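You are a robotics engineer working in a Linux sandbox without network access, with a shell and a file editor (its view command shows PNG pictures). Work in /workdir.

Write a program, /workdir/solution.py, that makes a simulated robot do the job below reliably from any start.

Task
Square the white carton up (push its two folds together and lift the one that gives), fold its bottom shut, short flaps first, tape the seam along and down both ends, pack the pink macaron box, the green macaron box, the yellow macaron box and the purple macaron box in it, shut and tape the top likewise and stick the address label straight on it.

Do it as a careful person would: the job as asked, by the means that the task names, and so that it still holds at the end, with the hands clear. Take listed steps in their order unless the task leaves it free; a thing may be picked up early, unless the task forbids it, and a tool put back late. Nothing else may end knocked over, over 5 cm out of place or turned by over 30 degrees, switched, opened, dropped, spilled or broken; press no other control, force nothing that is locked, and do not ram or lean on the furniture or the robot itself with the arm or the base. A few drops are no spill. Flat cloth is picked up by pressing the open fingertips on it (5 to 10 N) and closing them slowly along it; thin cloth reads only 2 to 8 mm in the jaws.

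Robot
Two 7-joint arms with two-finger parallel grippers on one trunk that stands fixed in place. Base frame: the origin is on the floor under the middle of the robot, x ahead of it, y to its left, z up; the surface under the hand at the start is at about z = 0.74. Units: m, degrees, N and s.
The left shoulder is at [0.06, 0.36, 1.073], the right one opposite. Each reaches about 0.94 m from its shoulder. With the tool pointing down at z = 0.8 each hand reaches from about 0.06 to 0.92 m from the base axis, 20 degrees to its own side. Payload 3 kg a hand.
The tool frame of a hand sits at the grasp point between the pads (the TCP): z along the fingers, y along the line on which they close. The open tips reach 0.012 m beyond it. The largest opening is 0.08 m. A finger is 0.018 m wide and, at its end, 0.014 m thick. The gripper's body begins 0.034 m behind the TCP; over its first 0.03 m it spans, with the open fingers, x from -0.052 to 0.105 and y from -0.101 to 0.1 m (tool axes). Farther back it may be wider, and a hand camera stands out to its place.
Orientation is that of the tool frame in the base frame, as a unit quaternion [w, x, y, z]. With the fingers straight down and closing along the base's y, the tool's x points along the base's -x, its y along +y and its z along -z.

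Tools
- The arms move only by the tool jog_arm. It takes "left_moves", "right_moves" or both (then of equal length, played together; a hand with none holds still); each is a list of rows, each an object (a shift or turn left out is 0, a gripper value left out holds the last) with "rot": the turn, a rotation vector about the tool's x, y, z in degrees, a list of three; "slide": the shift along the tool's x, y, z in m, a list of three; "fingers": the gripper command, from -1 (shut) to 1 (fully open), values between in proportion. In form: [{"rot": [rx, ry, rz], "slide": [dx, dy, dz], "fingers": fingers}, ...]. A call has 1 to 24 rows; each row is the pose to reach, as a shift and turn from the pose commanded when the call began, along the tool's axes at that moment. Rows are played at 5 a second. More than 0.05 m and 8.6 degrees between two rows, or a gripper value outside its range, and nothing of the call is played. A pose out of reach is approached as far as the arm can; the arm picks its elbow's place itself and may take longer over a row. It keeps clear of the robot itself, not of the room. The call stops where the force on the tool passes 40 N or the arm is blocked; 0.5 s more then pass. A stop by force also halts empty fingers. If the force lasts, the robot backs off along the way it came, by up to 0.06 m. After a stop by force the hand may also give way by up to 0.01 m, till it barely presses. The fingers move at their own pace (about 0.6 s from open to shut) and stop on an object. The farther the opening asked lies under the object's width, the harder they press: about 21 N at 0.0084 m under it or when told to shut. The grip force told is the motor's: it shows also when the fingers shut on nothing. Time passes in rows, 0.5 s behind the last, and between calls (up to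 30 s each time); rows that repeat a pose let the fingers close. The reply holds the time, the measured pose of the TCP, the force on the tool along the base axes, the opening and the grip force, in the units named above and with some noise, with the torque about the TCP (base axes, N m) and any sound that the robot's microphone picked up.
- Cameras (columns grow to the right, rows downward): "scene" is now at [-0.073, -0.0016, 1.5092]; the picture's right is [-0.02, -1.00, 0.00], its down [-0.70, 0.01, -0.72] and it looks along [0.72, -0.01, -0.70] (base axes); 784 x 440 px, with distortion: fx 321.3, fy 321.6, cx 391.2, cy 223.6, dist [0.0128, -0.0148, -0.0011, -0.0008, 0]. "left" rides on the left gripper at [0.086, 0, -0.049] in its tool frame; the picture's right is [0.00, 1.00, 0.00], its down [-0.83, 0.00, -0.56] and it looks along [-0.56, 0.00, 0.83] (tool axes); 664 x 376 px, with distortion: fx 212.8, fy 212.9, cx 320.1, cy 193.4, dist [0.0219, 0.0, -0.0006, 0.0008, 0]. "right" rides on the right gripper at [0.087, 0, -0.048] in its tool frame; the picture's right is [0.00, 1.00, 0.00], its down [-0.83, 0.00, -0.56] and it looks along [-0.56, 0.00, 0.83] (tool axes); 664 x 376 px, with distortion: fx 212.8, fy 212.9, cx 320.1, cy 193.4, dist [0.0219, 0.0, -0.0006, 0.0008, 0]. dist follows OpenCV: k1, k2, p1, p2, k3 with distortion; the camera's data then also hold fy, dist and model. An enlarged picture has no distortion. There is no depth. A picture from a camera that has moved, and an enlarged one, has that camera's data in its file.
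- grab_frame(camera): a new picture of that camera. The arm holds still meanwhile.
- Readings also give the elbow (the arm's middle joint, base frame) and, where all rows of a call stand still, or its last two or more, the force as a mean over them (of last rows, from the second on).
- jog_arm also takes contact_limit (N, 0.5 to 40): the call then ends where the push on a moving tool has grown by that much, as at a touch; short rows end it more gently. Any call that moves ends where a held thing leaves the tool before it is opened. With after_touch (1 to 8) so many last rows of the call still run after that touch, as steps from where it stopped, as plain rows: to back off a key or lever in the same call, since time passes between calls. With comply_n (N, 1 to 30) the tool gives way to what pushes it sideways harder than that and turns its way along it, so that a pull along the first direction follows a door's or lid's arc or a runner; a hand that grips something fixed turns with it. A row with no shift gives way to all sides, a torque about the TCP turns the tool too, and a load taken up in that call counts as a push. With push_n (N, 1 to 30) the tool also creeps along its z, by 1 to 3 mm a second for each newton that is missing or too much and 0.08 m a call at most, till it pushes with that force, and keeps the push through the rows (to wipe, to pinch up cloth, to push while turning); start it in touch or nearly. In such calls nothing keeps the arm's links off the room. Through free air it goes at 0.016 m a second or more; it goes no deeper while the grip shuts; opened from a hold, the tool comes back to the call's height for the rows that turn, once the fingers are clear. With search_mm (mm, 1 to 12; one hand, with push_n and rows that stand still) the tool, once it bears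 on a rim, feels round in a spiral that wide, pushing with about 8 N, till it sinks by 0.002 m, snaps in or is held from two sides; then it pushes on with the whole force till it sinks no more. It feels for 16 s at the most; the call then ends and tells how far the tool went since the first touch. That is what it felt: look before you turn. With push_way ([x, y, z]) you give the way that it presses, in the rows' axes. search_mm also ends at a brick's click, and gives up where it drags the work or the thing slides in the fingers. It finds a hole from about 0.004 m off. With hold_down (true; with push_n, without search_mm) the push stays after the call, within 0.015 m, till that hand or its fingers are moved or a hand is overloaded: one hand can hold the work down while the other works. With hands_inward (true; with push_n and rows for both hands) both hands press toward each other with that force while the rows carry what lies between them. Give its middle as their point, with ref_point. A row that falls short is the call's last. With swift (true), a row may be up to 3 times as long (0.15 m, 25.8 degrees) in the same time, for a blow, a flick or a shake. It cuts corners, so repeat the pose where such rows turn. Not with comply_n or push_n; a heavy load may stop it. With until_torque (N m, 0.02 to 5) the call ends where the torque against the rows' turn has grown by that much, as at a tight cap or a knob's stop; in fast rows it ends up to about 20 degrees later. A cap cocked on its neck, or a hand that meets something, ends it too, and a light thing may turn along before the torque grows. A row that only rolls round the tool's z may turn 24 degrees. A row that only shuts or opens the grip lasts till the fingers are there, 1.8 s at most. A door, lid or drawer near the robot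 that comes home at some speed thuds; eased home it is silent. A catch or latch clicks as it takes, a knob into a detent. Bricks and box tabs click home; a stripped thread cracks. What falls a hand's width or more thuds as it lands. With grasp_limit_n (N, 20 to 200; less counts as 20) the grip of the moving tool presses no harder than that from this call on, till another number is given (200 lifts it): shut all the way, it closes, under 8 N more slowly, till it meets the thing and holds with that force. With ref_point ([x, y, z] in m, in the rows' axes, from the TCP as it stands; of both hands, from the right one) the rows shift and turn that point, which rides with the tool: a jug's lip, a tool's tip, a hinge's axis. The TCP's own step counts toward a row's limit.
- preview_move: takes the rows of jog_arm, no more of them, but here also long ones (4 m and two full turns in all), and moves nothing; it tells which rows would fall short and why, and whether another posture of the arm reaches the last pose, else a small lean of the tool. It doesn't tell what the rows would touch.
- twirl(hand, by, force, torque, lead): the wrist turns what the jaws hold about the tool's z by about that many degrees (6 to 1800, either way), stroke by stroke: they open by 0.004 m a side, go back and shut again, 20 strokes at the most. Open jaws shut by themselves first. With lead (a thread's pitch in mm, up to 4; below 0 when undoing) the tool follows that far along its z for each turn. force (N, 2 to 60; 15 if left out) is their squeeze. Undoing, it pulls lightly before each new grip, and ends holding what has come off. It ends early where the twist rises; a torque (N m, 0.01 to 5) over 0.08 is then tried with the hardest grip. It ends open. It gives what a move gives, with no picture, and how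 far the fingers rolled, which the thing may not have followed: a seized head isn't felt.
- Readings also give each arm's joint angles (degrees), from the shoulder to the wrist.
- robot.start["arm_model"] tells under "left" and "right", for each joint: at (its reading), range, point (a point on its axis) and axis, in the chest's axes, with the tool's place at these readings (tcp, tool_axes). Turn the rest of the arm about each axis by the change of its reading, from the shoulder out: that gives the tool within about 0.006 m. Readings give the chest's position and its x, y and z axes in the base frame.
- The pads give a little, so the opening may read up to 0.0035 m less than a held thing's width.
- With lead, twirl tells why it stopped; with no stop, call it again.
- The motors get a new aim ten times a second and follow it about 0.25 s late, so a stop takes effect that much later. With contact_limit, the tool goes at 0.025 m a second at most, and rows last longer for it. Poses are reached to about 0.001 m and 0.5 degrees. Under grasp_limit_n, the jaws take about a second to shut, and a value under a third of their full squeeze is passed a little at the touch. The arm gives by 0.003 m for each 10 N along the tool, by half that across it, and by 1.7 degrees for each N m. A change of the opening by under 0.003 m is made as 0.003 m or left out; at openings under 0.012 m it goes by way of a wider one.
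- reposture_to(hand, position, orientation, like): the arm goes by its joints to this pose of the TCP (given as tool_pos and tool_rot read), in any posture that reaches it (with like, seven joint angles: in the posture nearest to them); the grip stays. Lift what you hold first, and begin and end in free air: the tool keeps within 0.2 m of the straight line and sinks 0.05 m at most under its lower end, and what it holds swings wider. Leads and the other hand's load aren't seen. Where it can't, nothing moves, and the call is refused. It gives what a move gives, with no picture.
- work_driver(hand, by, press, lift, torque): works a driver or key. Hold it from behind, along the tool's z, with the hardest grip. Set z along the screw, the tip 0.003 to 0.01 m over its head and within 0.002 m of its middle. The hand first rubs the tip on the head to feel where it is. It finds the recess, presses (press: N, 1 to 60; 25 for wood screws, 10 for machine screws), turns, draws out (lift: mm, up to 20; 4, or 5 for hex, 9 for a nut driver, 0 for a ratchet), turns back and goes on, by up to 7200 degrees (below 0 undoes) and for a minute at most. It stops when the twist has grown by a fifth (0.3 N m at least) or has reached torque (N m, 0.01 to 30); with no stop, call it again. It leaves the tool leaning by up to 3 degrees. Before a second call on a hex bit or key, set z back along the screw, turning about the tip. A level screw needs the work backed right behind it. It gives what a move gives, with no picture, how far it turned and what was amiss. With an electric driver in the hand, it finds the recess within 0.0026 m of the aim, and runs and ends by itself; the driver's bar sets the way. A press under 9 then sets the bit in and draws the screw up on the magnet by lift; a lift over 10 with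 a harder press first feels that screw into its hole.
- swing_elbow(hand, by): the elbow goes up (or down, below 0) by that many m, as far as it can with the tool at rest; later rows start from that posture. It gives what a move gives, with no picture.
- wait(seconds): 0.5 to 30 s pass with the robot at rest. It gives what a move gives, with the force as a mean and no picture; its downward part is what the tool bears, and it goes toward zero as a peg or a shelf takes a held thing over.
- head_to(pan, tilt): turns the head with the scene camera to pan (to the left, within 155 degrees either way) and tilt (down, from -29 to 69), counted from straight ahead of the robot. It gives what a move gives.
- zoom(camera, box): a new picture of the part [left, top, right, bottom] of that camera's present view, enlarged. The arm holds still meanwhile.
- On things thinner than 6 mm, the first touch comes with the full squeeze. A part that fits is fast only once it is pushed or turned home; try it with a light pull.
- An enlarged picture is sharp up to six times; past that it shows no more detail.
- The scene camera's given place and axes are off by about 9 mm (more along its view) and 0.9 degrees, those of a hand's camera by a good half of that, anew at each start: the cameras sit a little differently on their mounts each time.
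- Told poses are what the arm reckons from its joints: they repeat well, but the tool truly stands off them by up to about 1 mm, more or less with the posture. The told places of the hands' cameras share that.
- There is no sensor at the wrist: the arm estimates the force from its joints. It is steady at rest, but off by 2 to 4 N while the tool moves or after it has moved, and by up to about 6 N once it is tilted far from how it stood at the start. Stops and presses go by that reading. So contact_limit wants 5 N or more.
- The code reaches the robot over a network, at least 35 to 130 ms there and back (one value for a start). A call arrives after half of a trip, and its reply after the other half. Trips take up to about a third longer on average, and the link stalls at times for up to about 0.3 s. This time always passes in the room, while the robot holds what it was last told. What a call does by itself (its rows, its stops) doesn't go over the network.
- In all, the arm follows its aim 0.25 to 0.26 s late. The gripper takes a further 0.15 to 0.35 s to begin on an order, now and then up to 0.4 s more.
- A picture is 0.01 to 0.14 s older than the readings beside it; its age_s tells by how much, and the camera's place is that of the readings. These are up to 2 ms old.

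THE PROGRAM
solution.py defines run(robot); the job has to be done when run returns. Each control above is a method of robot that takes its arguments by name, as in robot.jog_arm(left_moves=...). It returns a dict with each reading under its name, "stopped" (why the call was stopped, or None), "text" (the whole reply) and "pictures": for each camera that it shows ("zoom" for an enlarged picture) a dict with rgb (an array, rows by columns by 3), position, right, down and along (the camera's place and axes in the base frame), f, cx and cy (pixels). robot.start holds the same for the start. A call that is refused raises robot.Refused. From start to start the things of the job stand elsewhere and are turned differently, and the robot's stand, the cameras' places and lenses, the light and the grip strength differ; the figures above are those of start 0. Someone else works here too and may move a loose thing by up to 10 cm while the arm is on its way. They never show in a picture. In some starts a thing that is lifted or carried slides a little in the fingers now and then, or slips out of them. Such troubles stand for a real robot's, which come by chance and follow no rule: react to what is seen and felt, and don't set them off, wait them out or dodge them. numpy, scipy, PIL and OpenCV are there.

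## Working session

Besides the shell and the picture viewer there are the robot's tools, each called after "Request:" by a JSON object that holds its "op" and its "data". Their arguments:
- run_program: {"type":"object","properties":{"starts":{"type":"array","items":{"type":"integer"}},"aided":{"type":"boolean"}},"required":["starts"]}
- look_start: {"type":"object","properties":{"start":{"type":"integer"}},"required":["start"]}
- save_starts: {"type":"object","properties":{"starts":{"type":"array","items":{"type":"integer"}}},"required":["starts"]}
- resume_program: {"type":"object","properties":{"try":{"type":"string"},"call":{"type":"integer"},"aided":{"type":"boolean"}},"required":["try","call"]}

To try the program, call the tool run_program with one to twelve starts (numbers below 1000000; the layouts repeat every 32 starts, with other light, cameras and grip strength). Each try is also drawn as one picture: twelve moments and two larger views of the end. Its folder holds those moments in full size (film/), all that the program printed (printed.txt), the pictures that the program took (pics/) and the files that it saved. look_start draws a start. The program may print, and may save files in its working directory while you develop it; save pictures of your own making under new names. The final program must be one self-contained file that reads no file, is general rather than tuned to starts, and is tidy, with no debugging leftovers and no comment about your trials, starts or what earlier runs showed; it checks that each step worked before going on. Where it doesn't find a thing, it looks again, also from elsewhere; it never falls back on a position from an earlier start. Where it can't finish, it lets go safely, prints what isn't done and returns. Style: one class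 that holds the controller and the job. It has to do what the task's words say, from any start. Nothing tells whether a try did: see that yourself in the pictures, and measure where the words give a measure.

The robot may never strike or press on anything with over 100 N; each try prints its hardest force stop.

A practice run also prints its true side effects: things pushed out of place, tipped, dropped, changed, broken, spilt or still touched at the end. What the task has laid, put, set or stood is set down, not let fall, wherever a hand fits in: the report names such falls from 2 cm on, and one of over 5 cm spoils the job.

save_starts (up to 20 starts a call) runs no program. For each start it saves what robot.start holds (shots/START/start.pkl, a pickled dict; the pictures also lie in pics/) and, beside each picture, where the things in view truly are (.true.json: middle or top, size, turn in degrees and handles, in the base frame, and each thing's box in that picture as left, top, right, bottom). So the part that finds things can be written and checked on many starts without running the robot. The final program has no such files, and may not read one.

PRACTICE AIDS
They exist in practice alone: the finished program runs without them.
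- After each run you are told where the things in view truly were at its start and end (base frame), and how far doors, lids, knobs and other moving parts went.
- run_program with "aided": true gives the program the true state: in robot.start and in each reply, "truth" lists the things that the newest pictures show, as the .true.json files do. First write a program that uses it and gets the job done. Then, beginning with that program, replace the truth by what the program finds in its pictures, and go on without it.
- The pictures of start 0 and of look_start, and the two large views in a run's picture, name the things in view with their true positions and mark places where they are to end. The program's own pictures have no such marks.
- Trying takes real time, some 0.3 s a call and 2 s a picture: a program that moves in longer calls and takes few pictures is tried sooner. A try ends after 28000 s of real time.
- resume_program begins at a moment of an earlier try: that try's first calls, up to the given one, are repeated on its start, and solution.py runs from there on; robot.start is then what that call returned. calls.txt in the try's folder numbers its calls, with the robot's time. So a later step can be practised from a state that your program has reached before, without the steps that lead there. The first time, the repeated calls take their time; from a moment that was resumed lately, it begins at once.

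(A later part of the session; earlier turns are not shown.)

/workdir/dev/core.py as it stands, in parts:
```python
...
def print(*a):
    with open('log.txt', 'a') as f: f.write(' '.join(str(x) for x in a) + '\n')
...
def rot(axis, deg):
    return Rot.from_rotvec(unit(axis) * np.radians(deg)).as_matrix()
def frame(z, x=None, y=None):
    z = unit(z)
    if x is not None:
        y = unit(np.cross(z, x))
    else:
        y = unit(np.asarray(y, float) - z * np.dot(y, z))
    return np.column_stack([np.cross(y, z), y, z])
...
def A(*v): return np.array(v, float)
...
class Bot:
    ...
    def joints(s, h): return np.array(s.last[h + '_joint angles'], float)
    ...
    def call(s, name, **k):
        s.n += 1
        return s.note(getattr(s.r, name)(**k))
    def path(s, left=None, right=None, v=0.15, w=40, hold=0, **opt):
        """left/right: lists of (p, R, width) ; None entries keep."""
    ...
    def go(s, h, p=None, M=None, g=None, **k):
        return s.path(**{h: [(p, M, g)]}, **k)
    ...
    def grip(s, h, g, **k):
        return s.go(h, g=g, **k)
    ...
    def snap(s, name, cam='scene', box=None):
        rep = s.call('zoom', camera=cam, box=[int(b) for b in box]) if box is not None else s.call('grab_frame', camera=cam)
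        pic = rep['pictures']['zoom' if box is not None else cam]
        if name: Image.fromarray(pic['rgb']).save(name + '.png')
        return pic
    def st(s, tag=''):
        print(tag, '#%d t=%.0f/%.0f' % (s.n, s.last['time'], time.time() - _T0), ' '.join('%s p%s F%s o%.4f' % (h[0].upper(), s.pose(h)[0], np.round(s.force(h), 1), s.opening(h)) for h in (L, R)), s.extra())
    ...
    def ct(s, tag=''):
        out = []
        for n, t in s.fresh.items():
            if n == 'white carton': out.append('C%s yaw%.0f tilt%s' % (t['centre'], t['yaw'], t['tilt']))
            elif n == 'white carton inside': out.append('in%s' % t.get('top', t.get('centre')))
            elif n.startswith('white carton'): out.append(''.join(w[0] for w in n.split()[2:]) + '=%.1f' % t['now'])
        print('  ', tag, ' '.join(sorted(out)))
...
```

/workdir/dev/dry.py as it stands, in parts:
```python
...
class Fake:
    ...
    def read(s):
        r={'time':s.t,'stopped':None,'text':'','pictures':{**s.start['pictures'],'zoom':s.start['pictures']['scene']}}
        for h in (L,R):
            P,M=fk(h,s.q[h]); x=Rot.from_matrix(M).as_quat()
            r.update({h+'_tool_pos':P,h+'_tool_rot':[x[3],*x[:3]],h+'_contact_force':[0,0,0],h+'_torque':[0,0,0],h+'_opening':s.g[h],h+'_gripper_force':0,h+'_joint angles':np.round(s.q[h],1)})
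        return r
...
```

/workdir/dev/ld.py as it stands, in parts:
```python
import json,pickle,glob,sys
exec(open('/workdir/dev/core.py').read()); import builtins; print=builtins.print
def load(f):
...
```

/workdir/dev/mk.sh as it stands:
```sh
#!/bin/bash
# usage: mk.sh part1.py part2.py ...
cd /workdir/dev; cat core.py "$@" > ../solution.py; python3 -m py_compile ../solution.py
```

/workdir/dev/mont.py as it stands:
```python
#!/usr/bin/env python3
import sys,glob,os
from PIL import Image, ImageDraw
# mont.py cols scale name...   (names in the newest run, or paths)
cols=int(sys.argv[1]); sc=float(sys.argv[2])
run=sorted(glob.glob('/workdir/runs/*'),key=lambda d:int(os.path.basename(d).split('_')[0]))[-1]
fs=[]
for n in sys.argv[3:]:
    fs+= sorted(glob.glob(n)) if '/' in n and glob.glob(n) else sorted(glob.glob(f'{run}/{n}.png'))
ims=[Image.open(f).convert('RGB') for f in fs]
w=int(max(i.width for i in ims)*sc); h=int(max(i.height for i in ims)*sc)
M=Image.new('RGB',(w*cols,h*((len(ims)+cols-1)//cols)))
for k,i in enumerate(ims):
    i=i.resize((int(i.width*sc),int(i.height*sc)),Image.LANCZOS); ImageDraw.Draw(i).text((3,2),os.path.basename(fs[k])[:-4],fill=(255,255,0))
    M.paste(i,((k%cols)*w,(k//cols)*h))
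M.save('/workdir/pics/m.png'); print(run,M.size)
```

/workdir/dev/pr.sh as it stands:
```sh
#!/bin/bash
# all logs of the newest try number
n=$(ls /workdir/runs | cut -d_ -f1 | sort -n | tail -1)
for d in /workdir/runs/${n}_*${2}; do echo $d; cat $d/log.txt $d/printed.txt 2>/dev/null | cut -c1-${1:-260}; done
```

```bash
cd /workdir; dev/pr.sh 420; dev/mont.py 1 1 a
```

```text
/workdir/runs/013_start12
 #0 t=42/104 L p[0.5602 0.1694 0.7616] F[-2.3 -1.6  0.5] o0.0000 R p[ 0.7241 -0.0585  0.8745] F[ 0.8  1.2 -6.7] o0.0219 
 #1 t=44/110 L p[0.5602 0.1694 0.7616] F[-2.2 -1.   0.5] o0.0000 R p[ 0.7241 -0.1592  0.9244] F[ 1.8  0.9 -8. ] o0.0219 
Traceback (most recent call last):
  File "solution.py", line 158, in run
    zoom_on(b,'a',A(.66,-.08,.78),.15); print(list(b.fresh))
    ~~~~~~~^^^^^^^^^^^^^^^^^^^^^^^^^^^
  File "solution.py", line 143, in zoom_on
    ref = ref or b.r.start['pictures'][cam]
                 ~~~~~~~~~~~~~~~~~~~~~^^^^^
KeyError: 'scene'Traceback (most recent call last):
  File "/workdir/dev/mont.py", line 11, in <module>
    w=int(max(i.width for i in ims)*sc); h=int(max(i.height for i in ims)*sc)
          ~~~^^^^^^^^^^^^^^^^^^^^^^
ValueError: max() iterable argument is empty
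```

View /workdir/pics/m.png

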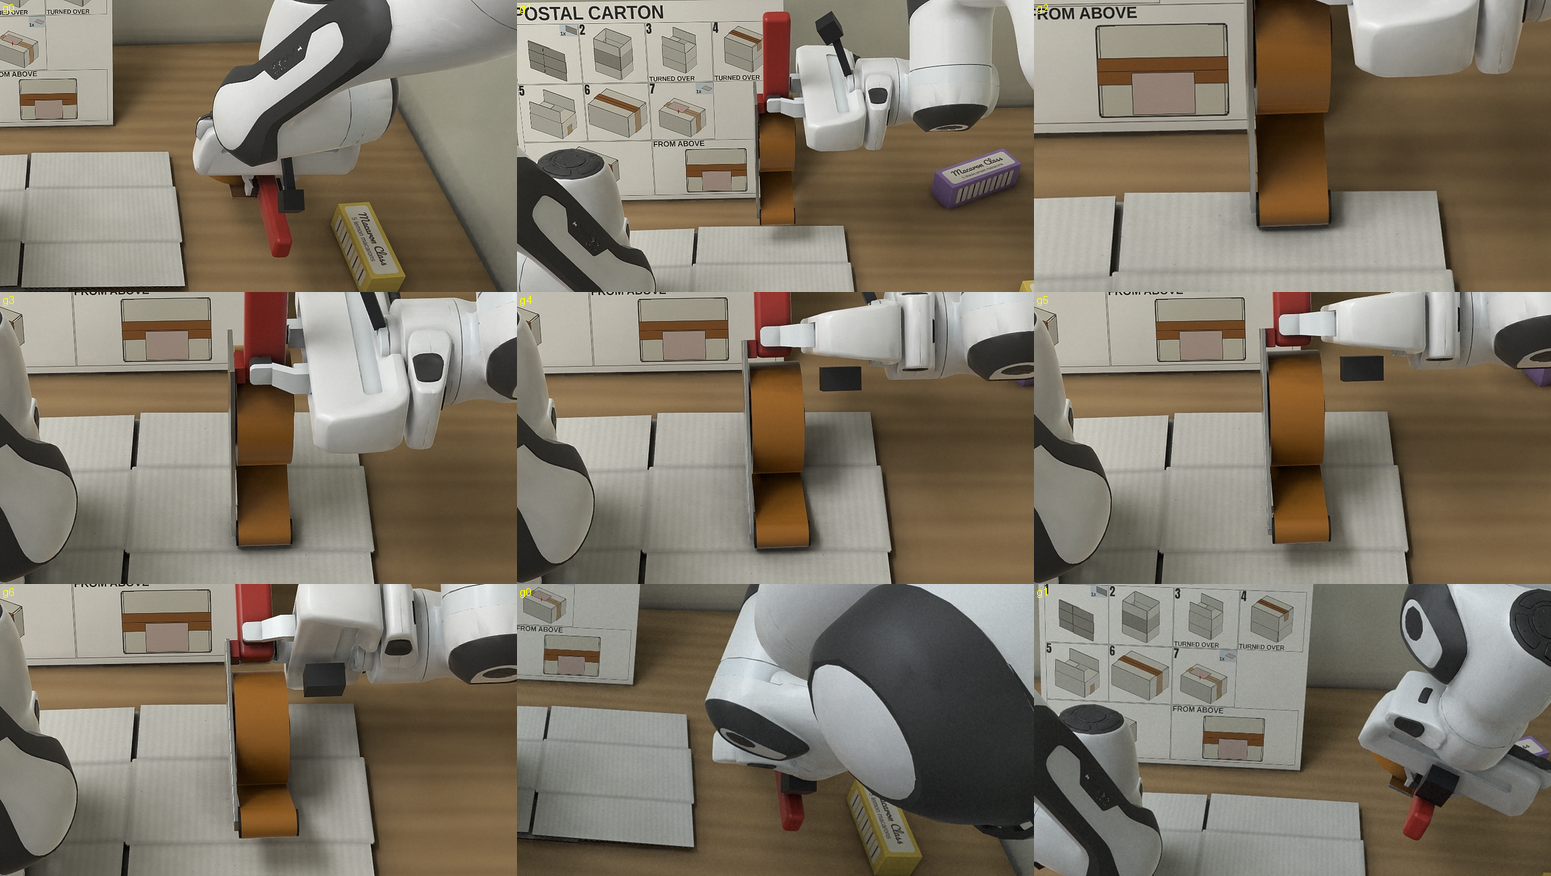

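```bash
cd /workdir; python3 - <<'EOF'
import re
s=open('dev/core.py').read()
s=s.replace("    ref = ref or b.r.start['pictures'][cam]\n","    if cam == 'scene' and not hasattr(b, 'ref'): b.ref = (b.r.start.get('pictures') or {}).get('scene') or b.snap(None)\n    ref = ref or b.ref\n")
open('dev/core.py','w').write(s)
from PIL import Image
import glob
f=sorted(glob.glob('runs/013_start12/film/*')); print(f[-3:])
im=Image.open([x for x in f if x.endswith('png')][11]); print(im.size)
w,h=im.size; im.crop((w*.35,h*.3,w*.7,h*.65)).resize((900,500),Image.LANCZOS).save('pics/m.png')
EOF
```

```text
['runs/013_start12/film/09_39s.png', 'runs/013_start12/film/10_39s.png', 'runs/013_start12/film/11_44s.png']
(640, 400)
```

View /workdir/pics/m.png

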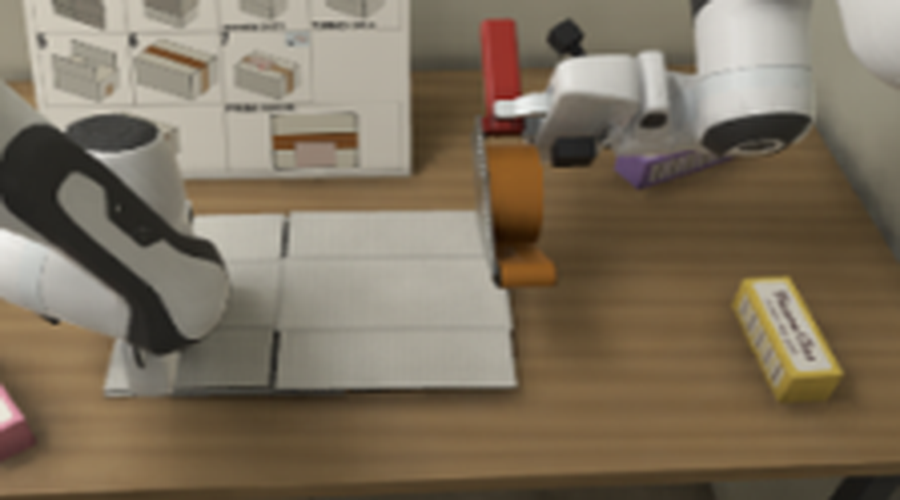

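```bash
cd /workdir/dev; cat >> core.py <<'EOF'
FL=.0818
def true_pose(b):
    T=b.truth; i=np.array(T['white carton inside']['top']); f=T['white carton']; C=np.array(f['centre']); a=rot(Z,f['yaw'])@X
    m=np.cross(Z,a); m*=np.sign(m@(i-C)); th=[T[k]['now'] if 'back' not in k else 180-T[k]['now'] for k in ('white carton left wall','white carton right wall','white carton back wall') if k in b.fresh]
    th=th[0] if th else 90; t=np.radians(th); c=C+m*.0018+.08*(a*np.cos(t)+m*np.sin(t)); c[2]=0
    return c,(a if a@A(1,.5,0)>0 else -a),th
def both(b,ws,**k): return b.path(left=[w[0] for w in ws],right=[w[1] for w in ws],**k)
def push_pose(c,o,d,zh,phi,side,tilt,r=.06,half=.009):
    f=np.radians(phi); u=-o*np.sin(f)+Z*np.cos(f); N=(o*np.cos(f)+Z*np.sin(f))*side
    t=np.radians(tilt); M=frame(-Z*np.cos(t)-o*np.sin(t),x=o)
    H=c+o*d+Z*zh
    if side*(phi+tilt)>=0: return H+u*r+N*.002-M@A(-side*half,0,.012),M
    return H+u*FL+N*.002-M@A(-side*half,0,.012-(FL-r)),M
def yawed(e,deg): return rot(Z,deg)@e
def azim(e): return np.degrees(np.arctan2(e[1],e[0]))
EOF
cat > e9.py <<'EOF'
def run(robot):
    b = Bot(robot); b.ct()
    c,e=A(.553,.044,0),yawed(X,66); zl,zs=.9315,.928
    def long(phi,side,tilt=0,dz=0,r=.06,g=.07,c_=None,e_=None):
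        n=np.cross(Z,e if e_ is None else e_)
        return [(p+Z*dz,M,g) for p,M in (push_pose(c if c_ is None else c_,o,.0818,zl,phi,side,tilt,r) for o in (n,-n))]
    def short(phi,side,tilt=0,dz=0,r=.06,g=.07):
        return [(p+Z*dz,M,g) for p,M in (push_pose(c,o,.1168,zs,phi,side,tilt,r) for o in (e,-e))]
    def ring(az,rad=.16,z=1.07,tilt=0):
        t=np.radians(tilt)
        return [(c+o*rad+Z*z,frame(-Z*np.cos(t)-o*np.sin(t),x=o),.07) for o in (yawed(e,az),yawed(e,az+180))]
    both(b,[ring(45,.2,1.1),ring(90,.14,1.08),long(14,-1,12,.06)],v=.2); both(b,[long(14,-1,12),long(-20,-1,12)],v=.1); b.st('in'); b.ct()
    c2=A(.55,.03,0)
    both(b,[long(-20,-1,12,c_=c+(c2-c)*k/6,e_=yawed(X,66-58*k/6)) for k in range(1,7)],v=.1,w=25); c,e=c2,yawed(X,8); b.st('yaw'); b.ct()
    for ph in (-50,-80):
        both(b,[long(ph+15,-1,5),long(ph,-1,5)],v=.08); b.st('out%d'%ph); b.ct()
    both(b,[long(p,-1,5) for p in (-65,-50,-35)]+[long(-35,-1,5,.09)],v=.1); b.st('rel'); b.ct()
    both(b,[ring(a,.15,1.06) for a in (70,45,20)]+[short(-18,1,0,.06)],v=.2); both(b,[short(-18,1,0)],v=.15); b.st('short'); b.ct()
    for ph in (30,60,90):
        both(b,[short(ph-15,1,ph/6,r=.055),short(ph,1,ph/6,r=.055)],v=.08); b.st('in%d'%ph); b.ct()
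    both(b,[short(p,1,15,r=.055) for p in (100,110,120)],v=.05); b.st('in120'); b.ct(); print(b.joints(L),b.joints(R))
    b.snap('b')
    both(b,[short(90,1,15,r=.055),short(90,1,15,.1,r=.055)],v=.1); b.st('rel'); b.ct()
    both(b,[ring(a,.16,1.05) for a in (10,35,60,90)]+[long(-75,1,5,.09)],v=.2); both(b,[long(-75,1,5)],v=.15); b.st('long'); b.ct()
    b.snap('c')
    both(b,[long(p,1,5) for p in (-60,-45,-30,-15,0)],v=.1); b.st('0'); b.ct()
    for ph in (20,40,60,75,90):
        both(b,[long(ph-8,1,10+ph/4,r=.05),long(ph,1,10+ph/4,r=.05)],v=.08); b.st('in%d'%ph); b.ct()
    b.snap('d')
    both(b,[long(70,1,30,r=.05),long(50,1,25,r=.05),ring(90,.2,1.1)],v=.1); b.st('rel'); b.ct()
    b.snap('e'); b.ct(); print(true_pose(b))
EOF
python3 dry.py e9.py 2>&1 | grep '!!' | cut -c1-220; ./mk.sh e9.py
```

```text
   !! call 1 clear (0.009, 22, 14, 14) l err 0.000 lim (34, 4) low 1.081 q[ 12  -7  22 131   1  44   9] r err 0.000 lim (36, 4) low 1.081 q[  22   25   14   85    4   77 -123]
   !! call 2 clear (0.009, 0, 14, 14) l err 0.000 lim (31, 4) low 1.021 q[ 12 -10  23 143   2  34   9] r err 0.000 lim (66, 2) low 1.021 q[  20   33   12   82    3   73 -126]
```

```bash
cd /workdir/dev; sed -i 's/long(14,-1,12/long(11,-1,14/g' e9.py; python3 dry.py e9.py 2>&1 | grep '!!' | cut -c1-220; ./mk.sh e9.py
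```

```text
(no output)
```

Request:
{"op": "resume_program", "data": {"try": "011_start76", "call": 27, "aided": true}}

```text
start 76: the program ran to its end; ended at 84 s after 26 calls; force stops 5, the hardest at 60 N; side effects: pc carton back bottom is still touched; pc carton front bottom is still touched; picture: runs/014_start76/film.png
truly, at the start (base frame, m): white carton middle [0.64, 0.111, 0.742], turned -92.0 degrees; pink macaron box middle [0.496, 0.338, 0.762], turned 35.0 degrees; white carton inside top [0.59, 0.113, 0.823], turned -92.0 degrees; green macaron box middle [0.671, 0.5, 0.762], turned 156.0 degrees; yellow macaron box middle [0.539, -0.418, 0.762], turned -178.0 degrees; purple macaron box middle [0.86, -0.393, 0.762], turned -66.0 degrees; address label middle [0.703, 0.334, 0.815], turned -100.0 degrees; white carton right bottom flap middle [0.54, -0.08, 0.745], turned to -0.0 degrees (shut 90.0, open 0.0); white carton back bottom flap middle [0.538, -0.045, 0.751], turned to 0.0 degrees (shut 90.0, open 0.0); white carton back wall middle [0.634, -0.048, 0.751], turned to 178.0 degrees (shut 90.0, open 0.0); red tape gun middle [0.608, -0.247, 0.769], turned -2.0 degrees; white carton back top flap middle [0.73, -0.052, 0.751], turned to 0.0 degrees (shut 90.0, open 0.0); white carton front bottom flap middle [0.543, 0.115, 0.742], turned to 0.0 degrees (shut 90.0, open 0.0); label feeder middle [0.729, 0.329, 0.777], turned -100.0 degrees; white carton left bottom flap middle [0.549, 0.15, 0.748], turned to 0.0 degrees (shut 90.0, open 0.0); white carton left wall middle [0.641, 0.146, 0.748], turned to 2.0 degrees (shut 90.0, open 0.0)
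truly, at the end (base frame, m): white carton middle [0.547, 0.108, 0.876], turned -172.0 degrees; pink macaron box middle [0.496, 0.338, 0.762], turned 35.0 degrees; white carton inside top [0.558, 0.027, 0.926], turned -172.0 degrees; green macaron box middle [0.671, 0.5, 0.762], turned 156.0 degrees; yellow macaron box middle [0.539, -0.418, 0.762], turned -178.0 degrees; purple macaron box middle [0.86, -0.393, 0.762], turned -66.0 degrees; address label middle [0.703, 0.334, 0.815], turned -100.0 degrees; white carton front bottom flap middle [0.548, 0.104, 0.973], turned to 6.6 degrees (shut 90.0, open 0.0); white carton back bottom flap middle [0.568, -0.049, 0.973], turned to 6.7 degrees (shut 90.0, open 0.0); white carton back wall middle [0.569, -0.054, 0.876], turned to 90.1 degrees (shut 90.0, open 0.0); white carton left bottom flap middle [0.636, 0.037, 0.943], turned to 68.2 degrees (shut 90.0, open 0.0); white carton right bottom flap middle [0.48, 0.017, 0.943], turned to 68.8 degrees (shut 90.0, open 0.0); white carton left wall middle [0.674, 0.042, 0.876], turned to 89.9 degrees (shut 90.0, open 0.0); white carton right wall middle [0.442, 0.012, 0.876], turned to 89.9 degrees (shut 90.0, open 0.0); white carton back top flap middle [0.569, -0.054, 0.78], turned to -0.3 degrees (shut 90.0, open 0.0); white carton front top flap middle [0.547, 0.108, 0.78], turned to 0.5 degrees (shut 90.0, open 0.0)
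truly, parts that move: white carton right bottom flap turns from 90 (shut) to 0 (open) degrees: -0 at the start, -0 to 132.4 on the way, 68.8 at the end; white carton back bottom flap turns from 90 (shut) to 0 (open) degrees: 0 at the start, -78.2 to 7 on the way, 6.7 at the end; white carton back wall turns from 90 (shut) to 0 (open) degrees: 178 at the start, 90.1 to 178 on the way, 90.1 at the end; white carton back top flap turns from 90 (shut) to 0 (open) degrees: 0 at the start, -0.6 to 1.4 on the way, -0.3 at the end; white carton front bottom flap turns from 90 (shut) to 0 (open) degrees: 0 at the start, -78.3 to 7.1 on the way, 6.6 at the end; white carton left bottom flap turns from 90 (shut) to 0 (open) degrees: 0 at the start, 0 to 131.1 on the way, 68.2 at the end; white carton left wall turns from 90 (shut) to 0 (open) degrees: 2 at the start, 2 to 89.9 on the way, 89.9 at the end; white carton right wall turns from 90 (shut) to 0 (open) degrees: 85.1 at the start, 84.9 to 89.9 on the way, 89.9 at the end
```

```bash
cd /workdir; dev/pr.sh 200; dev/mont.py 2 1 b c d e
```

```text
/workdir/runs/014_start76
    C[0.481, 0.084, 0.876] yaw-114 tilt90 bbf=-0.0 bw=94.9 fbf=0.1 in[0.556, 0.05, 0.926] lbf=0.0 ltf=0.0 lw=85.1 rbf=-0.0 rtf=0.1 rw=85.1
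in #2 t=51/8 L p[0.4681 0.0816 1.0033] F[ 8.1 -1.3 -0.1] o0.0696 R p[0.6368 0.0081 1.0022] F[-6.4  4.6 -0.7] o0.0705 
    C[0.48, 0.085, 0.877] yaw-114 tilt90 bbf=-19.1 btf=-0.0 bw=94.5 fbf=-17.0 ftf=0.0 in[0.555, 0.051, 0.926] lbf=0.0 lw=85.5 rbf=-0.0 rw=85.5
yaw #3 t=54/17 L p[0.5359 0.1213 1.0034] F[-0.3 -4.4  2.3] o0.0696 R p[ 0.5628 -0.0615  1.003 ] F[-0.4  6.2  2.7] o0.0702 
    C[0.544, 0.113, 0.876] yaw-172 tilt90 bbf=-19.5 btf=0.0 bw=93.7 fbf=-17.2 ftf=0.1 in[0.556, 0.032, 0.926] lbf=0.0 lw=86.3 rbf=-0.0 rw=86.3
out-50 #4 t=55/19 L p[0.5325 0.1454 0.9868] F[ 0.1 -1.   4.9] o0.0696 R p[ 0.5664 -0.0852  0.9864] F[-1.8  6.   4.8] o0.0705 
    C[0.544, 0.112, 0.876] yaw-172 tilt90 bbf=-48.4 btf=0.2 bw=93.6 fbf=-46.9 ftf=-0.1 in[0.556, 0.031, 0.926] lbf=0.0 lw=86.4 rbf=-0.0 rw=86.4
out-80 #5 t=56/22 L p[0.5306 0.1602 0.9588] F[1.8 1.  5.7] o0.0693 R p[ 0.5686 -0.1002  0.9595] F[-1.1  3.6  4.9] o0.0705 
    C[0.544, 0.112, 0.876] yaw-172 tilt90 bbf=-78.2 btf=0.5 bw=93.6 fbf=-78.3 ftf=-0.4 in[0.556, 0.031, 0.926] lbf=0.0 lw=86.4 rbf=-0.0 rw=86.4
rel #6 t=58/26 L p[0.534  0.1354 1.0852] F[0.9 0.8 0.2] o0.0696 R p[ 0.5644 -0.0758  1.0847] F[-1.4  1.4 -0.7] o0.0705 
    C[0.546, 0.112, 0.876] yaw-172 tilt90 bbf=-37.9 btf=0.4 bw=95.1 fbf=-37.8 ftf=-0.2 in[0.558, 0.031, 0.926] lbf=0.0 lw=84.9 rbf=-0.0 rw=84.9
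short #8 t=62/32 L p[0.7013 0.0518 0.9962] F[ 0.2  1.9 -1. ] o0.0696 R p[0.398  0.0099 0.9964] F[-0.8  0.7 -1. ] o0.0705 
    C[0.546, 0.112, 0.876] yaw-172 tilt90 bbf=-37.9 bw=95.1 fbf=-37.8 in[0.558, 0.031, 0.926] lbf=0.0 ltf=0.0 lw=84.9 rbf=-0.0 rtf=0.1 rw=84.9
in30 #9 t=64/35 L p[0.6509 0.0454 0.9895] F[6.4 2.6 1.9] o0.0696 R p[0.4492 0.0164 0.9879] F[-5.4  0.7  1.2] o0.0705 
    C[0.539, 0.113, 0.876] yaw-171 tilt90 bbf=-37.8 bw=91.2 fbf=-37.8 in[0.552, 0.032, 0.926] lbf=28.5 ltf=0.0 lw=88.8 rbf=28.9 rtf=0.1 rw=88.8
in60 #10 t=65/38 L p[0.6309 0.0425 0.9698] F[2.4 4.2 3.1] o0.0696 R p[0.4695 0.0193 0.9689] F[-3.8  0.   2.9] o0.0705 
    C[0.539, 0.113, 0.876] yaw-171 tilt90 bbf=-37.8 bw=91.4 fbf=-37.8 in[0.552, 0.032, 0.926] lbf=58.2 ltf=0.0 lw=88.6 rbf=58.9 rtf=0.1 rw=88.6
in90 #11 t=66/41 L p[0.6234 0.0407 0.9423] F[2.2 3.3 6.5] o0.0693 R p[0.4774 0.0208 0.9415] F[-1.6  1.1  5.4] o0.0702 
    C[0.54, 0.113, 0.876] yaw-171 tilt90 bbf=-37.8 bw=91.5 fbf=-37.8 in[0.553, 0.032, 0.926] lbf=92.8 ltf=0.0 lw=88.5 rbf=94.1 rtf=0.1 rw=88.5
in120 #12 t=67/44 L p[0.6289 0.041  0.9164] F[-1.   1.7 11.4] o0.0696 R p[0.4723 0.02   0.9155] F[3.1 0.5 9.4] o0.0705 
    C[0.54, 0.112, 0.876] yaw-171 tilt90 bbf=-47.5 bw=91.5 fbf=-44.5 in[0.553, 0.032, 0.926] lbf=131.1 ltf=0.0 lw=88.5 rbf=132.4 rtf=0.1 rw=88.5
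[ -10.    45.1   47.4   90.   -23.2   69.8 -130.6] [ -3.1  17.1  45.5 131.  -42.   30.2  67.6]
rel #14 t=69/50 L p[0.6227 0.0405 1.0396] F[1.  1.5 0.2] o0.0696 R p[0.4768 0.02   1.0394] F[-1.4  2.4  0.9] o0.0705 
    C[0.542, 0.113, 0.876] yaw-170 tilt90 bbf=-37.8 bw=95.0 fbf=-37.7 in[0.557, 0.032, 0.926] lbf=68.1 ltf=0.0 lw=85.0 rbf=68.9 rtf=0.1 rw=85.0
long #16 t=75/58 L p[0.5267 0.1985 0.9441] F[-0.3  5.4  6.9] o0.0696 R p[ 0.5731 -0.1378  0.9434] F[-1.8 -5.   7.2] o0.0705 
    C[0.542, 0.113, 0.876] yaw-170 tilt90 bbf=-41.7 btf=0.7 bw=95.0 fbf=-41.1 ftf=0.4 in[0.557, 0.033, 0.926] lbf=68.1 lw=85.0 rbf=68.8
0 #18 t=78/64 L p[0.5365 0.1224 1.0042] F[-0.5  3.8  0.9] o0.0696 R p[ 0.5618 -0.063   1.0036] F[-2.8 -1.6  0.5] o0.0705 
    C[0.544, 0.112, 0.878] yaw-172 tilt90 bbf=-0.7 btf=0.7 bw=92.8 fbf=-0.7 ftf=0.4 in[0.556, 0.031, 0.927] lbf=68.0 lw=87.2 rbf=68.8 rw=87.2
in20 #19 t=79/67 L p[0.5389 0.1164 0.994 ] F[-7.2 29.7 10.4] o0.0696 R p[ 0.5634 -0.058   0.993 ] F[  0.2 -27.2   9.2] o0.0705 
    C[0.54, 0.11, 0.876] yaw-172 tilt90 bbf=7.0 btf=1.4 bw=90.1 fbf=7.1 ftf=-0.2 in[0.552, 0.029, 0.926] lbf=68.3 lw=89.9 rbf=68.9 rw=89.9
   STOP: stopped in row 2 (left hand): the force on the tool passed its limit at 57 N (the readings are from 
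in40 #20 t=80/69 L p[0.5413 0.1125 0.9916] F[0.  7.5 0. ] o0.0696 R p[ 0.5668 -0.0636  0.9926] F[ 0.4 -8.   0.1] o0.0705 
    C[0.542, 0.105, 0.876] yaw-172 tilt90 bbf=6.8 btf=0.5 bw=90.1 fbf=6.8 ftf=-2.4 in[0.554, 0.024, 0.926] lbf=68.4 lw=89.9 rbf=68.9 rw=89.9
   STOP: stopped in row 3 (left hand): the force on the tool passed its limit at 54 N (the readings are from 
in60 #21 t=81/72 L p[0.543  0.1193 0.9903] F[-0.5  4.4 -0.3] o0.0696 R p[ 0.5682 -0.0588  0.9894] F[ 0.8 -2.2  0.2] o0.0705 
    C[0.542, 0.111, 0.876] yaw-172 tilt90 bbf=6.8 btf=-0.3 bw=90.1 fbf=6.6 ftf=0.5 in[0.554, 0.03, 0.926] lbf=68.4 lw=89.9 rbf=68.9 rw=89.9
   STOP: stopped in row 3 (left hand): the force on the tool passed its limit at 60 N (the readings are from 
in75 #22 t=82/75 L p[0.5457 0.1187 0.9873] F[2.1 6.1 2.1] o0.0696 R p[ 0.5701 -0.0613  0.9868] F[ 1.  -2.9 -0.8] o0.0702 
    C[0.544, 0.109, 0.877] yaw-172 tilt90 bbf=6.7 btf=1.4 bw=90.1 fbf=6.7 ftf=-0.5 in[0.555, 0.028, 0.926] lbf=68.2 lw=89.9 rbf=68.8 rw=89.9
   STOP: stopped in row 3 (left hand): the force on the tool passed its limit at 58 N (the readings are from 
in90 #23 t=83/78 L p[0.5479 0.118  0.9837] F[1.2 4.8 0.8] o0.0696 R p[ 0.5733 -0.0632  0.9833] F[ 1.  -4.5  0.7] o0.0702 
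    C[0.546, 0.108, 0.876] yaw-172 tilt90 bbf=6.7 btf=-0.6 bw=90.1 fbf=6.6 ftf=0.3 in[0.557, 0.027, 0.926] lbf=68.3 lw=89.9 rbf=68.8 rw=89.9
   STOP: stopped in row 3 (left hand): the force on the tool passed its limit at 45 N (the readings are from 
rel #25 t=84/82 L p[0.5497 0.119  0.9807] F[0.3 9.  1.7] o0.0696 R p[ 0.5749 -0.063   0.981 ] F[ 2.2 -3.   0.2] o0.0705 
    C[0.547, 0.108, 0.876] yaw-172 tilt90 bbf=6.7 btf=-0.4 bw=90.1 fbf=6.6 ftf=0.5 in[0.558, 0.027, 0.926] lbf=68.2 lw=89.9 rbf=68.8 rw=89.9
    C[0.547, 0.108, 0.876] yaw-172 tilt90 bbf=6.7 btf=-0.3 bw=90.1 fbf=6.6 ftf=0.5 in[0.558, 0.027, 0.926] lbf=68.2 lw=89.9 rbf=68.8 rw=89.9
(array([0.5582, 0.027 , 0.    ]), array([ 0.9903,  0.1392, -0.    ]), 89.9)
/workdir/runs/014_start76 (1568, 880)
```

View /workdir/pics/m.png

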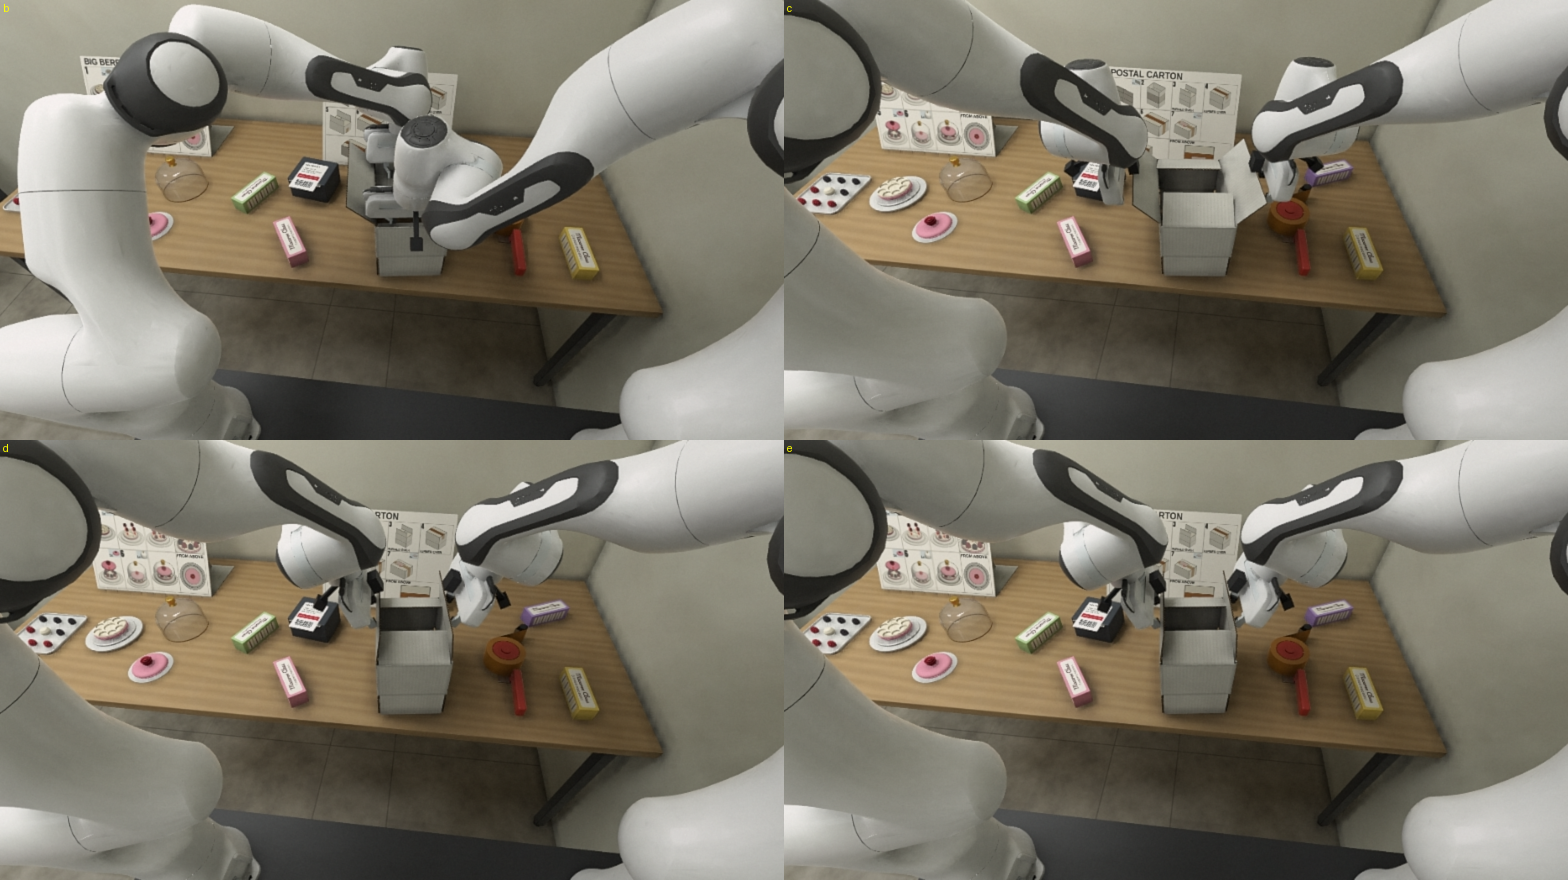

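```bash
cd /workdir
cd dev; cat > e10.py <<'EOF'
def run(robot):
    b = Bot(robot); b.ct()
    c,e=A(.55,.03,0),yawed(X,8); zl,zs=.9315,.928; n=np.cross(Z,e)
    def long(phi,side,tilt=0,dz=0,r=.06,g=.07):
        return [(p+Z*dz,M,g) for p,M in (push_pose(c,o,.0818,zl,phi,side,tilt,r) for o in (n,-n))]
    def short(phi,side,tilt=0,dz=0,r=.06,g=.07):
        return [(p+Z*dz,M,g) for p,M in (push_pose(c,o,.1168,zs,phi,side,tilt,r) for o in (e,-e))]
    def ring(az,rad=.16,z=1.07,tilt=0):
        t=np.radians(tilt)
        return [(c+o*rad+Z*z,frame(-Z*np.cos(t)-o*np.sin(t),x=o),.07) for o in (yawed(e,az),yawed(e,az+180))]
    both(b,[short(120,1,15,r=.055)]); b.call('wait',seconds=10); b.st('held'); b.ct()
    both(b,[short(90,1,15,r=.055),short(90,1,15,.1,r=.055)],v=.1); b.st('rel'); b.ct()
    both(b,[ring(a,.16,1.05) for a in (10,35,60,90)]+[long(-55,1,10,.07)],v=.2); both(b,[long(-55,1,10)],v=.15); b.st('long'); b.ct()
    both(b,[long(p,1,10) for p in (-45,-30,-15,0)],v=.1); b.st('0'); b.ct()
    for ph in (20,40,60,75,90):
        r=both(b,[long(ph-8,1,10+ph/4,r=.05),long(ph,1,10+ph/4,r=.05)],v=.08); b.st('in%d'%ph); b.ct()
        if r['stopped']: return
    b.call('wait',seconds=8); b.st('held'); b.ct()
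    both(b,[long(70,1,30,r=.05),long(50,1,25,r=.05),ring(90,.2,1.1)],v=.1); b.st('rel'); b.ct()
    b.snap('e'); b.ct(); print(true_pose(b))
    T=b.truth['red tape gun']; G0=rot(Z,T['yaw']); gc=np.array(T['centre']); u,v,w=G0.T
    p=gc-u*.04-v*.0165; p[2]=.768; M=frame(-w,x=-u)
    b.path(right=[(p+Z*.25,M,.05),(p+Z*.06,)],v=.24); b.go(R,p,v=.1); b.grip(R,0); b.st('grip')
    roller=gc+u*.1415-v*.0505; roller[2]=.769; kM=G0.T@M; kp=G0.T@(p-roller)
    def gun(s,z,gam,lat=0):
        G=rot(n,gam)@np.column_stack([-Z,e,-n]); return c+e*s+n*lat+Z*z+G@kp,G@kM
    b.path(right=[(p+Z*.3,),gun(.15,1.0,10,-.1),gun(.15,.99,10)],v=.2); b.st('ready'); print(b.joints(R))
    Ml=rot(n,-20)@frame(-Z,x=-e); k=A(0,0,.012)
    b.path(left=[(c-e*.08+Z*1.06,Ml,.05),(c-e*.075+Z*.99,)],v=.2); b.go(L,c-e*.075+Z*.944,v=.05); b.st('hold'); b.ct()
    b.snap('f')
EOF
python3 dry.py e10.py 2>&1 | grep -A1 -E '!!|Error|line' | cut -c1-220; ./mk.sh e10.py
```

```text
(no output)
```

Request:
{"op": "resume_program", "data": {"try": "014_start76", "call": 39, "aided": true}}

```text
start 76: the program ran to its end; ended at 90 s after 8 calls; force stops 1, the hardest at 45 N; side effects: pc carton back bottom is still touched; pc carton front bottom is still touched; picture: runs/015_start76/film.png
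truly, at the start (base frame, m): white carton middle [0.64, 0.111, 0.742], turned -92.0 degrees; pink macaron box middle [0.496, 0.338, 0.762], turned 35.0 degrees; white carton inside top [0.59, 0.113, 0.823], turned -92.0 degrees; green macaron box middle [0.671, 0.5, 0.762], turned 156.0 degrees; yellow macaron box middle [0.539, -0.418, 0.762], turned -178.0 degrees; purple macaron box middle [0.86, -0.393, 0.762], turned -66.0 degrees; address label middle [0.703, 0.334, 0.815], turned -100.0 degrees; white carton right bottom flap middle [0.54, -0.08, 0.745], turned to -0.0 degrees (shut 90.0, open 0.0); white carton back bottom flap middle [0.538, -0.045, 0.751], turned to 0.0 degrees (shut 90.0, open 0.0); white carton back wall middle [0.634, -0.048, 0.751], turned to 178.0 degrees (shut 90.0, open 0.0); red tape gun middle [0.608, -0.247, 0.769], turned -2.0 degrees; white carton back top flap middle [0.73, -0.052, 0.751], turned to 0.0 degrees (shut 90.0, open 0.0); white carton front bottom flap middle [0.543, 0.115, 0.742], turned to 0.0 degrees (shut 90.0, open 0.0); label feeder middle [0.729, 0.329, 0.777], turned -100.0 degrees; white carton left bottom flap middle [0.549, 0.15, 0.748], turned to 0.0 degrees (shut 90.0, open 0.0); white carton left wall middle [0.641, 0.146, 0.748], turned to 2.0 degrees (shut 90.0, open 0.0)
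truly, at the end (base frame, m): white carton middle [0.544, 0.11, 0.876], turned -172.0 degrees; pink macaron box middle [0.496, 0.338, 0.762], turned 35.0 degrees; white carton inside top [0.555, 0.029, 0.926], turned -172.0 degrees; green macaron box middle [0.671, 0.5, 0.762], turned 156.0 degrees; yellow macaron box middle [0.539, -0.418, 0.762], turned -178.0 degrees; purple macaron box middle [0.86, -0.393, 0.762], turned -66.0 degrees; address label middle [0.703, 0.334, 0.815], turned -100.0 degrees; white carton front bottom flap middle [0.546, 0.096, 0.97], turned to 21.1 degrees (shut 90.0, open 0.0); white carton back bottom flap middle [0.564, -0.038, 0.97], turned to 21.0 degrees (shut 90.0, open 0.0); white carton back wall middle [0.566, -0.052, 0.876], turned to 90.1 degrees (shut 90.0, open 0.0); white carton right bottom flap middle [0.479, 0.019, 0.933], turned to 82.7 degrees (shut 90.0, open 0.0); white carton left bottom flap middle [0.631, 0.039, 0.933], turned to 82.6 degrees (shut 90.0, open 0.0); white carton right wall middle [0.439, 0.013, 0.876], turned to 89.9 degrees (shut 90.0, open 0.0); white carton left wall middle [0.671, 0.045, 0.876], turned to 89.9 degrees (shut 90.0, open 0.0); white carton front top flap middle [0.544, 0.111, 0.78], turned to -0.6 degrees (shut 90.0, open 0.0); white carton back top flap middle [0.566, -0.051, 0.78], turned to 1.4 degrees (shut 90.0, open 0.0)
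truly, parts that move: white carton right bottom flap turns from 90 (shut) to 0 (open) degrees: -0 at the start, -0 to 135.6 on the way, 82.7 at the end; white carton back bottom flap turns from 90 (shut) to 0 (open) degrees: 0 at the start, -78.2 to 21.1 on the way, 21 at the end; white carton back wall turns from 90 (shut) to 0 (open) degrees: 178 at the start, 90.1 to 178 on the way, 90.1 at the end; white carton back top flap turns from 90 (shut) to 0 (open) degrees: 0 at the start, 0 to 1.4 on the way, 1.4 at the end; white carton front bottom flap turns from 90 (shut) to 0 (open) degrees: 0 at the start, -78.3 to 21.2 on the way, 21.1 at the end; white carton left bottom flap turns from 90 (shut) to 0 (open) degrees: 0 at the start, 0 to 135.1 on the way, 82.6 at the end; white carton left wall turns from 90 (shut) to 0 (open) degrees: 2 at the start, 2 to 89.9 on the way, 89.9 at the end; white carton right wall turns from 90 (shut) to 0 (open) degrees: 85.1 at the start, 84.9 to 89.9 on the way, 89.9 at the end
```

```bash
cd /workdir; sed -n '36,41p' runs/014_start76/calls.txt; dev/pr.sh 200; dev/mont.py 2 1 e f
```

```text
36 63.8 s jog_arm
37 64.8 s jog_arm
38 65.7 s jog_arm
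39 66.9 s jog_arm
40 67.0 s grab_frame
41 69.3 s jog_arm
/workdir/runs/015_start76
    C[0.54, 0.112, 0.876] yaw-171 tilt90 bbf=-47.5 bw=91.5 fbf=-44.5 in[0.553, 0.032, 0.926] lbf=131.1 ltf=0.0 lw=88.5 rbf=132.4 rtf=0.1 rw=88.5
held #2 t=78/65 L p[0.6296 0.0405 0.9128] F[-0.1  2.1  9.9] o0.0696 R p[0.4716 0.0196 0.9129] F[ 1.7  2.6 13.8] o0.0702 
    C[0.54, 0.113, 0.876] yaw-171 tilt90 bbf=-56.6 bw=91.5 fbf=-47.3 in[0.553, 0.032, 0.926] lbf=135.1 ltf=0.0 lw=88.5 rbf=135.6 rtf=0.1 rw=88.5
rel #3 t=80/69 L p[0.6239 0.0395 1.0349] F[0.2 1.7 0.2] o0.0696 R p[0.4754 0.0207 1.0362] F[ 0.3  2.2 -0.2] o0.0705 
    C[0.54, 0.112, 0.876] yaw-170 tilt90 bbf=-37.8 bw=92.4 fbf=-37.8 in[0.554, 0.031, 0.926] lbf=89.5 ltf=0.0 lw=87.6 rbf=91.1 rtf=0.1 rw=87.6
long #5 t=86/78 L p[0.5275 0.1848 0.9638] F[0.3 1.  1.3] o0.0696 R p[ 0.5688 -0.125   0.9638] F[-0.7  0.4  0.6] o0.0705 
    C[0.54, 0.112, 0.876] yaw-170 tilt90 bbf=-37.8 btf=1.2 bw=92.4 fbf=-37.8 ftf=-0.1 in[0.554, 0.031, 0.926] lbf=89.5 lw=87.6 rbf=91.1 rw=87.6
0 #6 t=88/81 L p[0.5372 0.1235 0.9988] F[1.8 5.6 0.3] o0.0696 R p[ 0.5611 -0.0636  0.9989] F[ 0.3 -3.5  0.8] o0.0705 
    C[0.544, 0.112, 0.877] yaw-172 tilt90 bbf=-0.4 btf=1.0 bw=92.5 fbf=-0.5 ftf=-0.0 in[0.556, 0.031, 0.926] lbf=81.5 lw=87.5 rbf=81.8 rw=87.5
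in20 #7 t=89/83 L p[0.5397 0.1079 0.9858] F[-0.7  6.1  3. ] o0.0696 R p[ 0.5594 -0.0488  0.9866] F[-0.2 -3.7  1.9] o0.0705 
    C[0.54, 0.111, 0.876] yaw-172 tilt90 bbf=19.9 btf=1.1 bw=90.1 fbf=19.9 ftf=-0.1 in[0.551, 0.03, 0.926] lbf=82.3 lw=89.9 rbf=82.3 rw=89.9
   STOP: stopped in row 2 (left hand): the force on the tool passed its limit at 45 N (the readings are from 
in40 #8 t=90/85 L p[0.5437 0.1072 0.9846] F[-1.   6.8  2.4] o0.0696 R p[ 0.5628 -0.049   0.9853] F[ 2.5 -4.   1.4] o0.0705 
    C[0.544, 0.11, 0.876] yaw-172 tilt90 bbf=21.1 btf=1.4 bw=90.1 fbf=21.2 ftf=-0.6 in[0.555, 0.029, 0.926] lbf=82.6 lw=89.9 rbf=82.7 rw=89.9
Traceback (most recent call last):
  File "/workdir/dev/mont.py", line 11, in <module>
    w=int(max(i.width for i in ims)*sc); h=int(max(i.height for i in ims)*sc)
          ~~~^^^^^^^^^^^^^^^^^^^^^^
ValueError: max() iterable argument is empty
```

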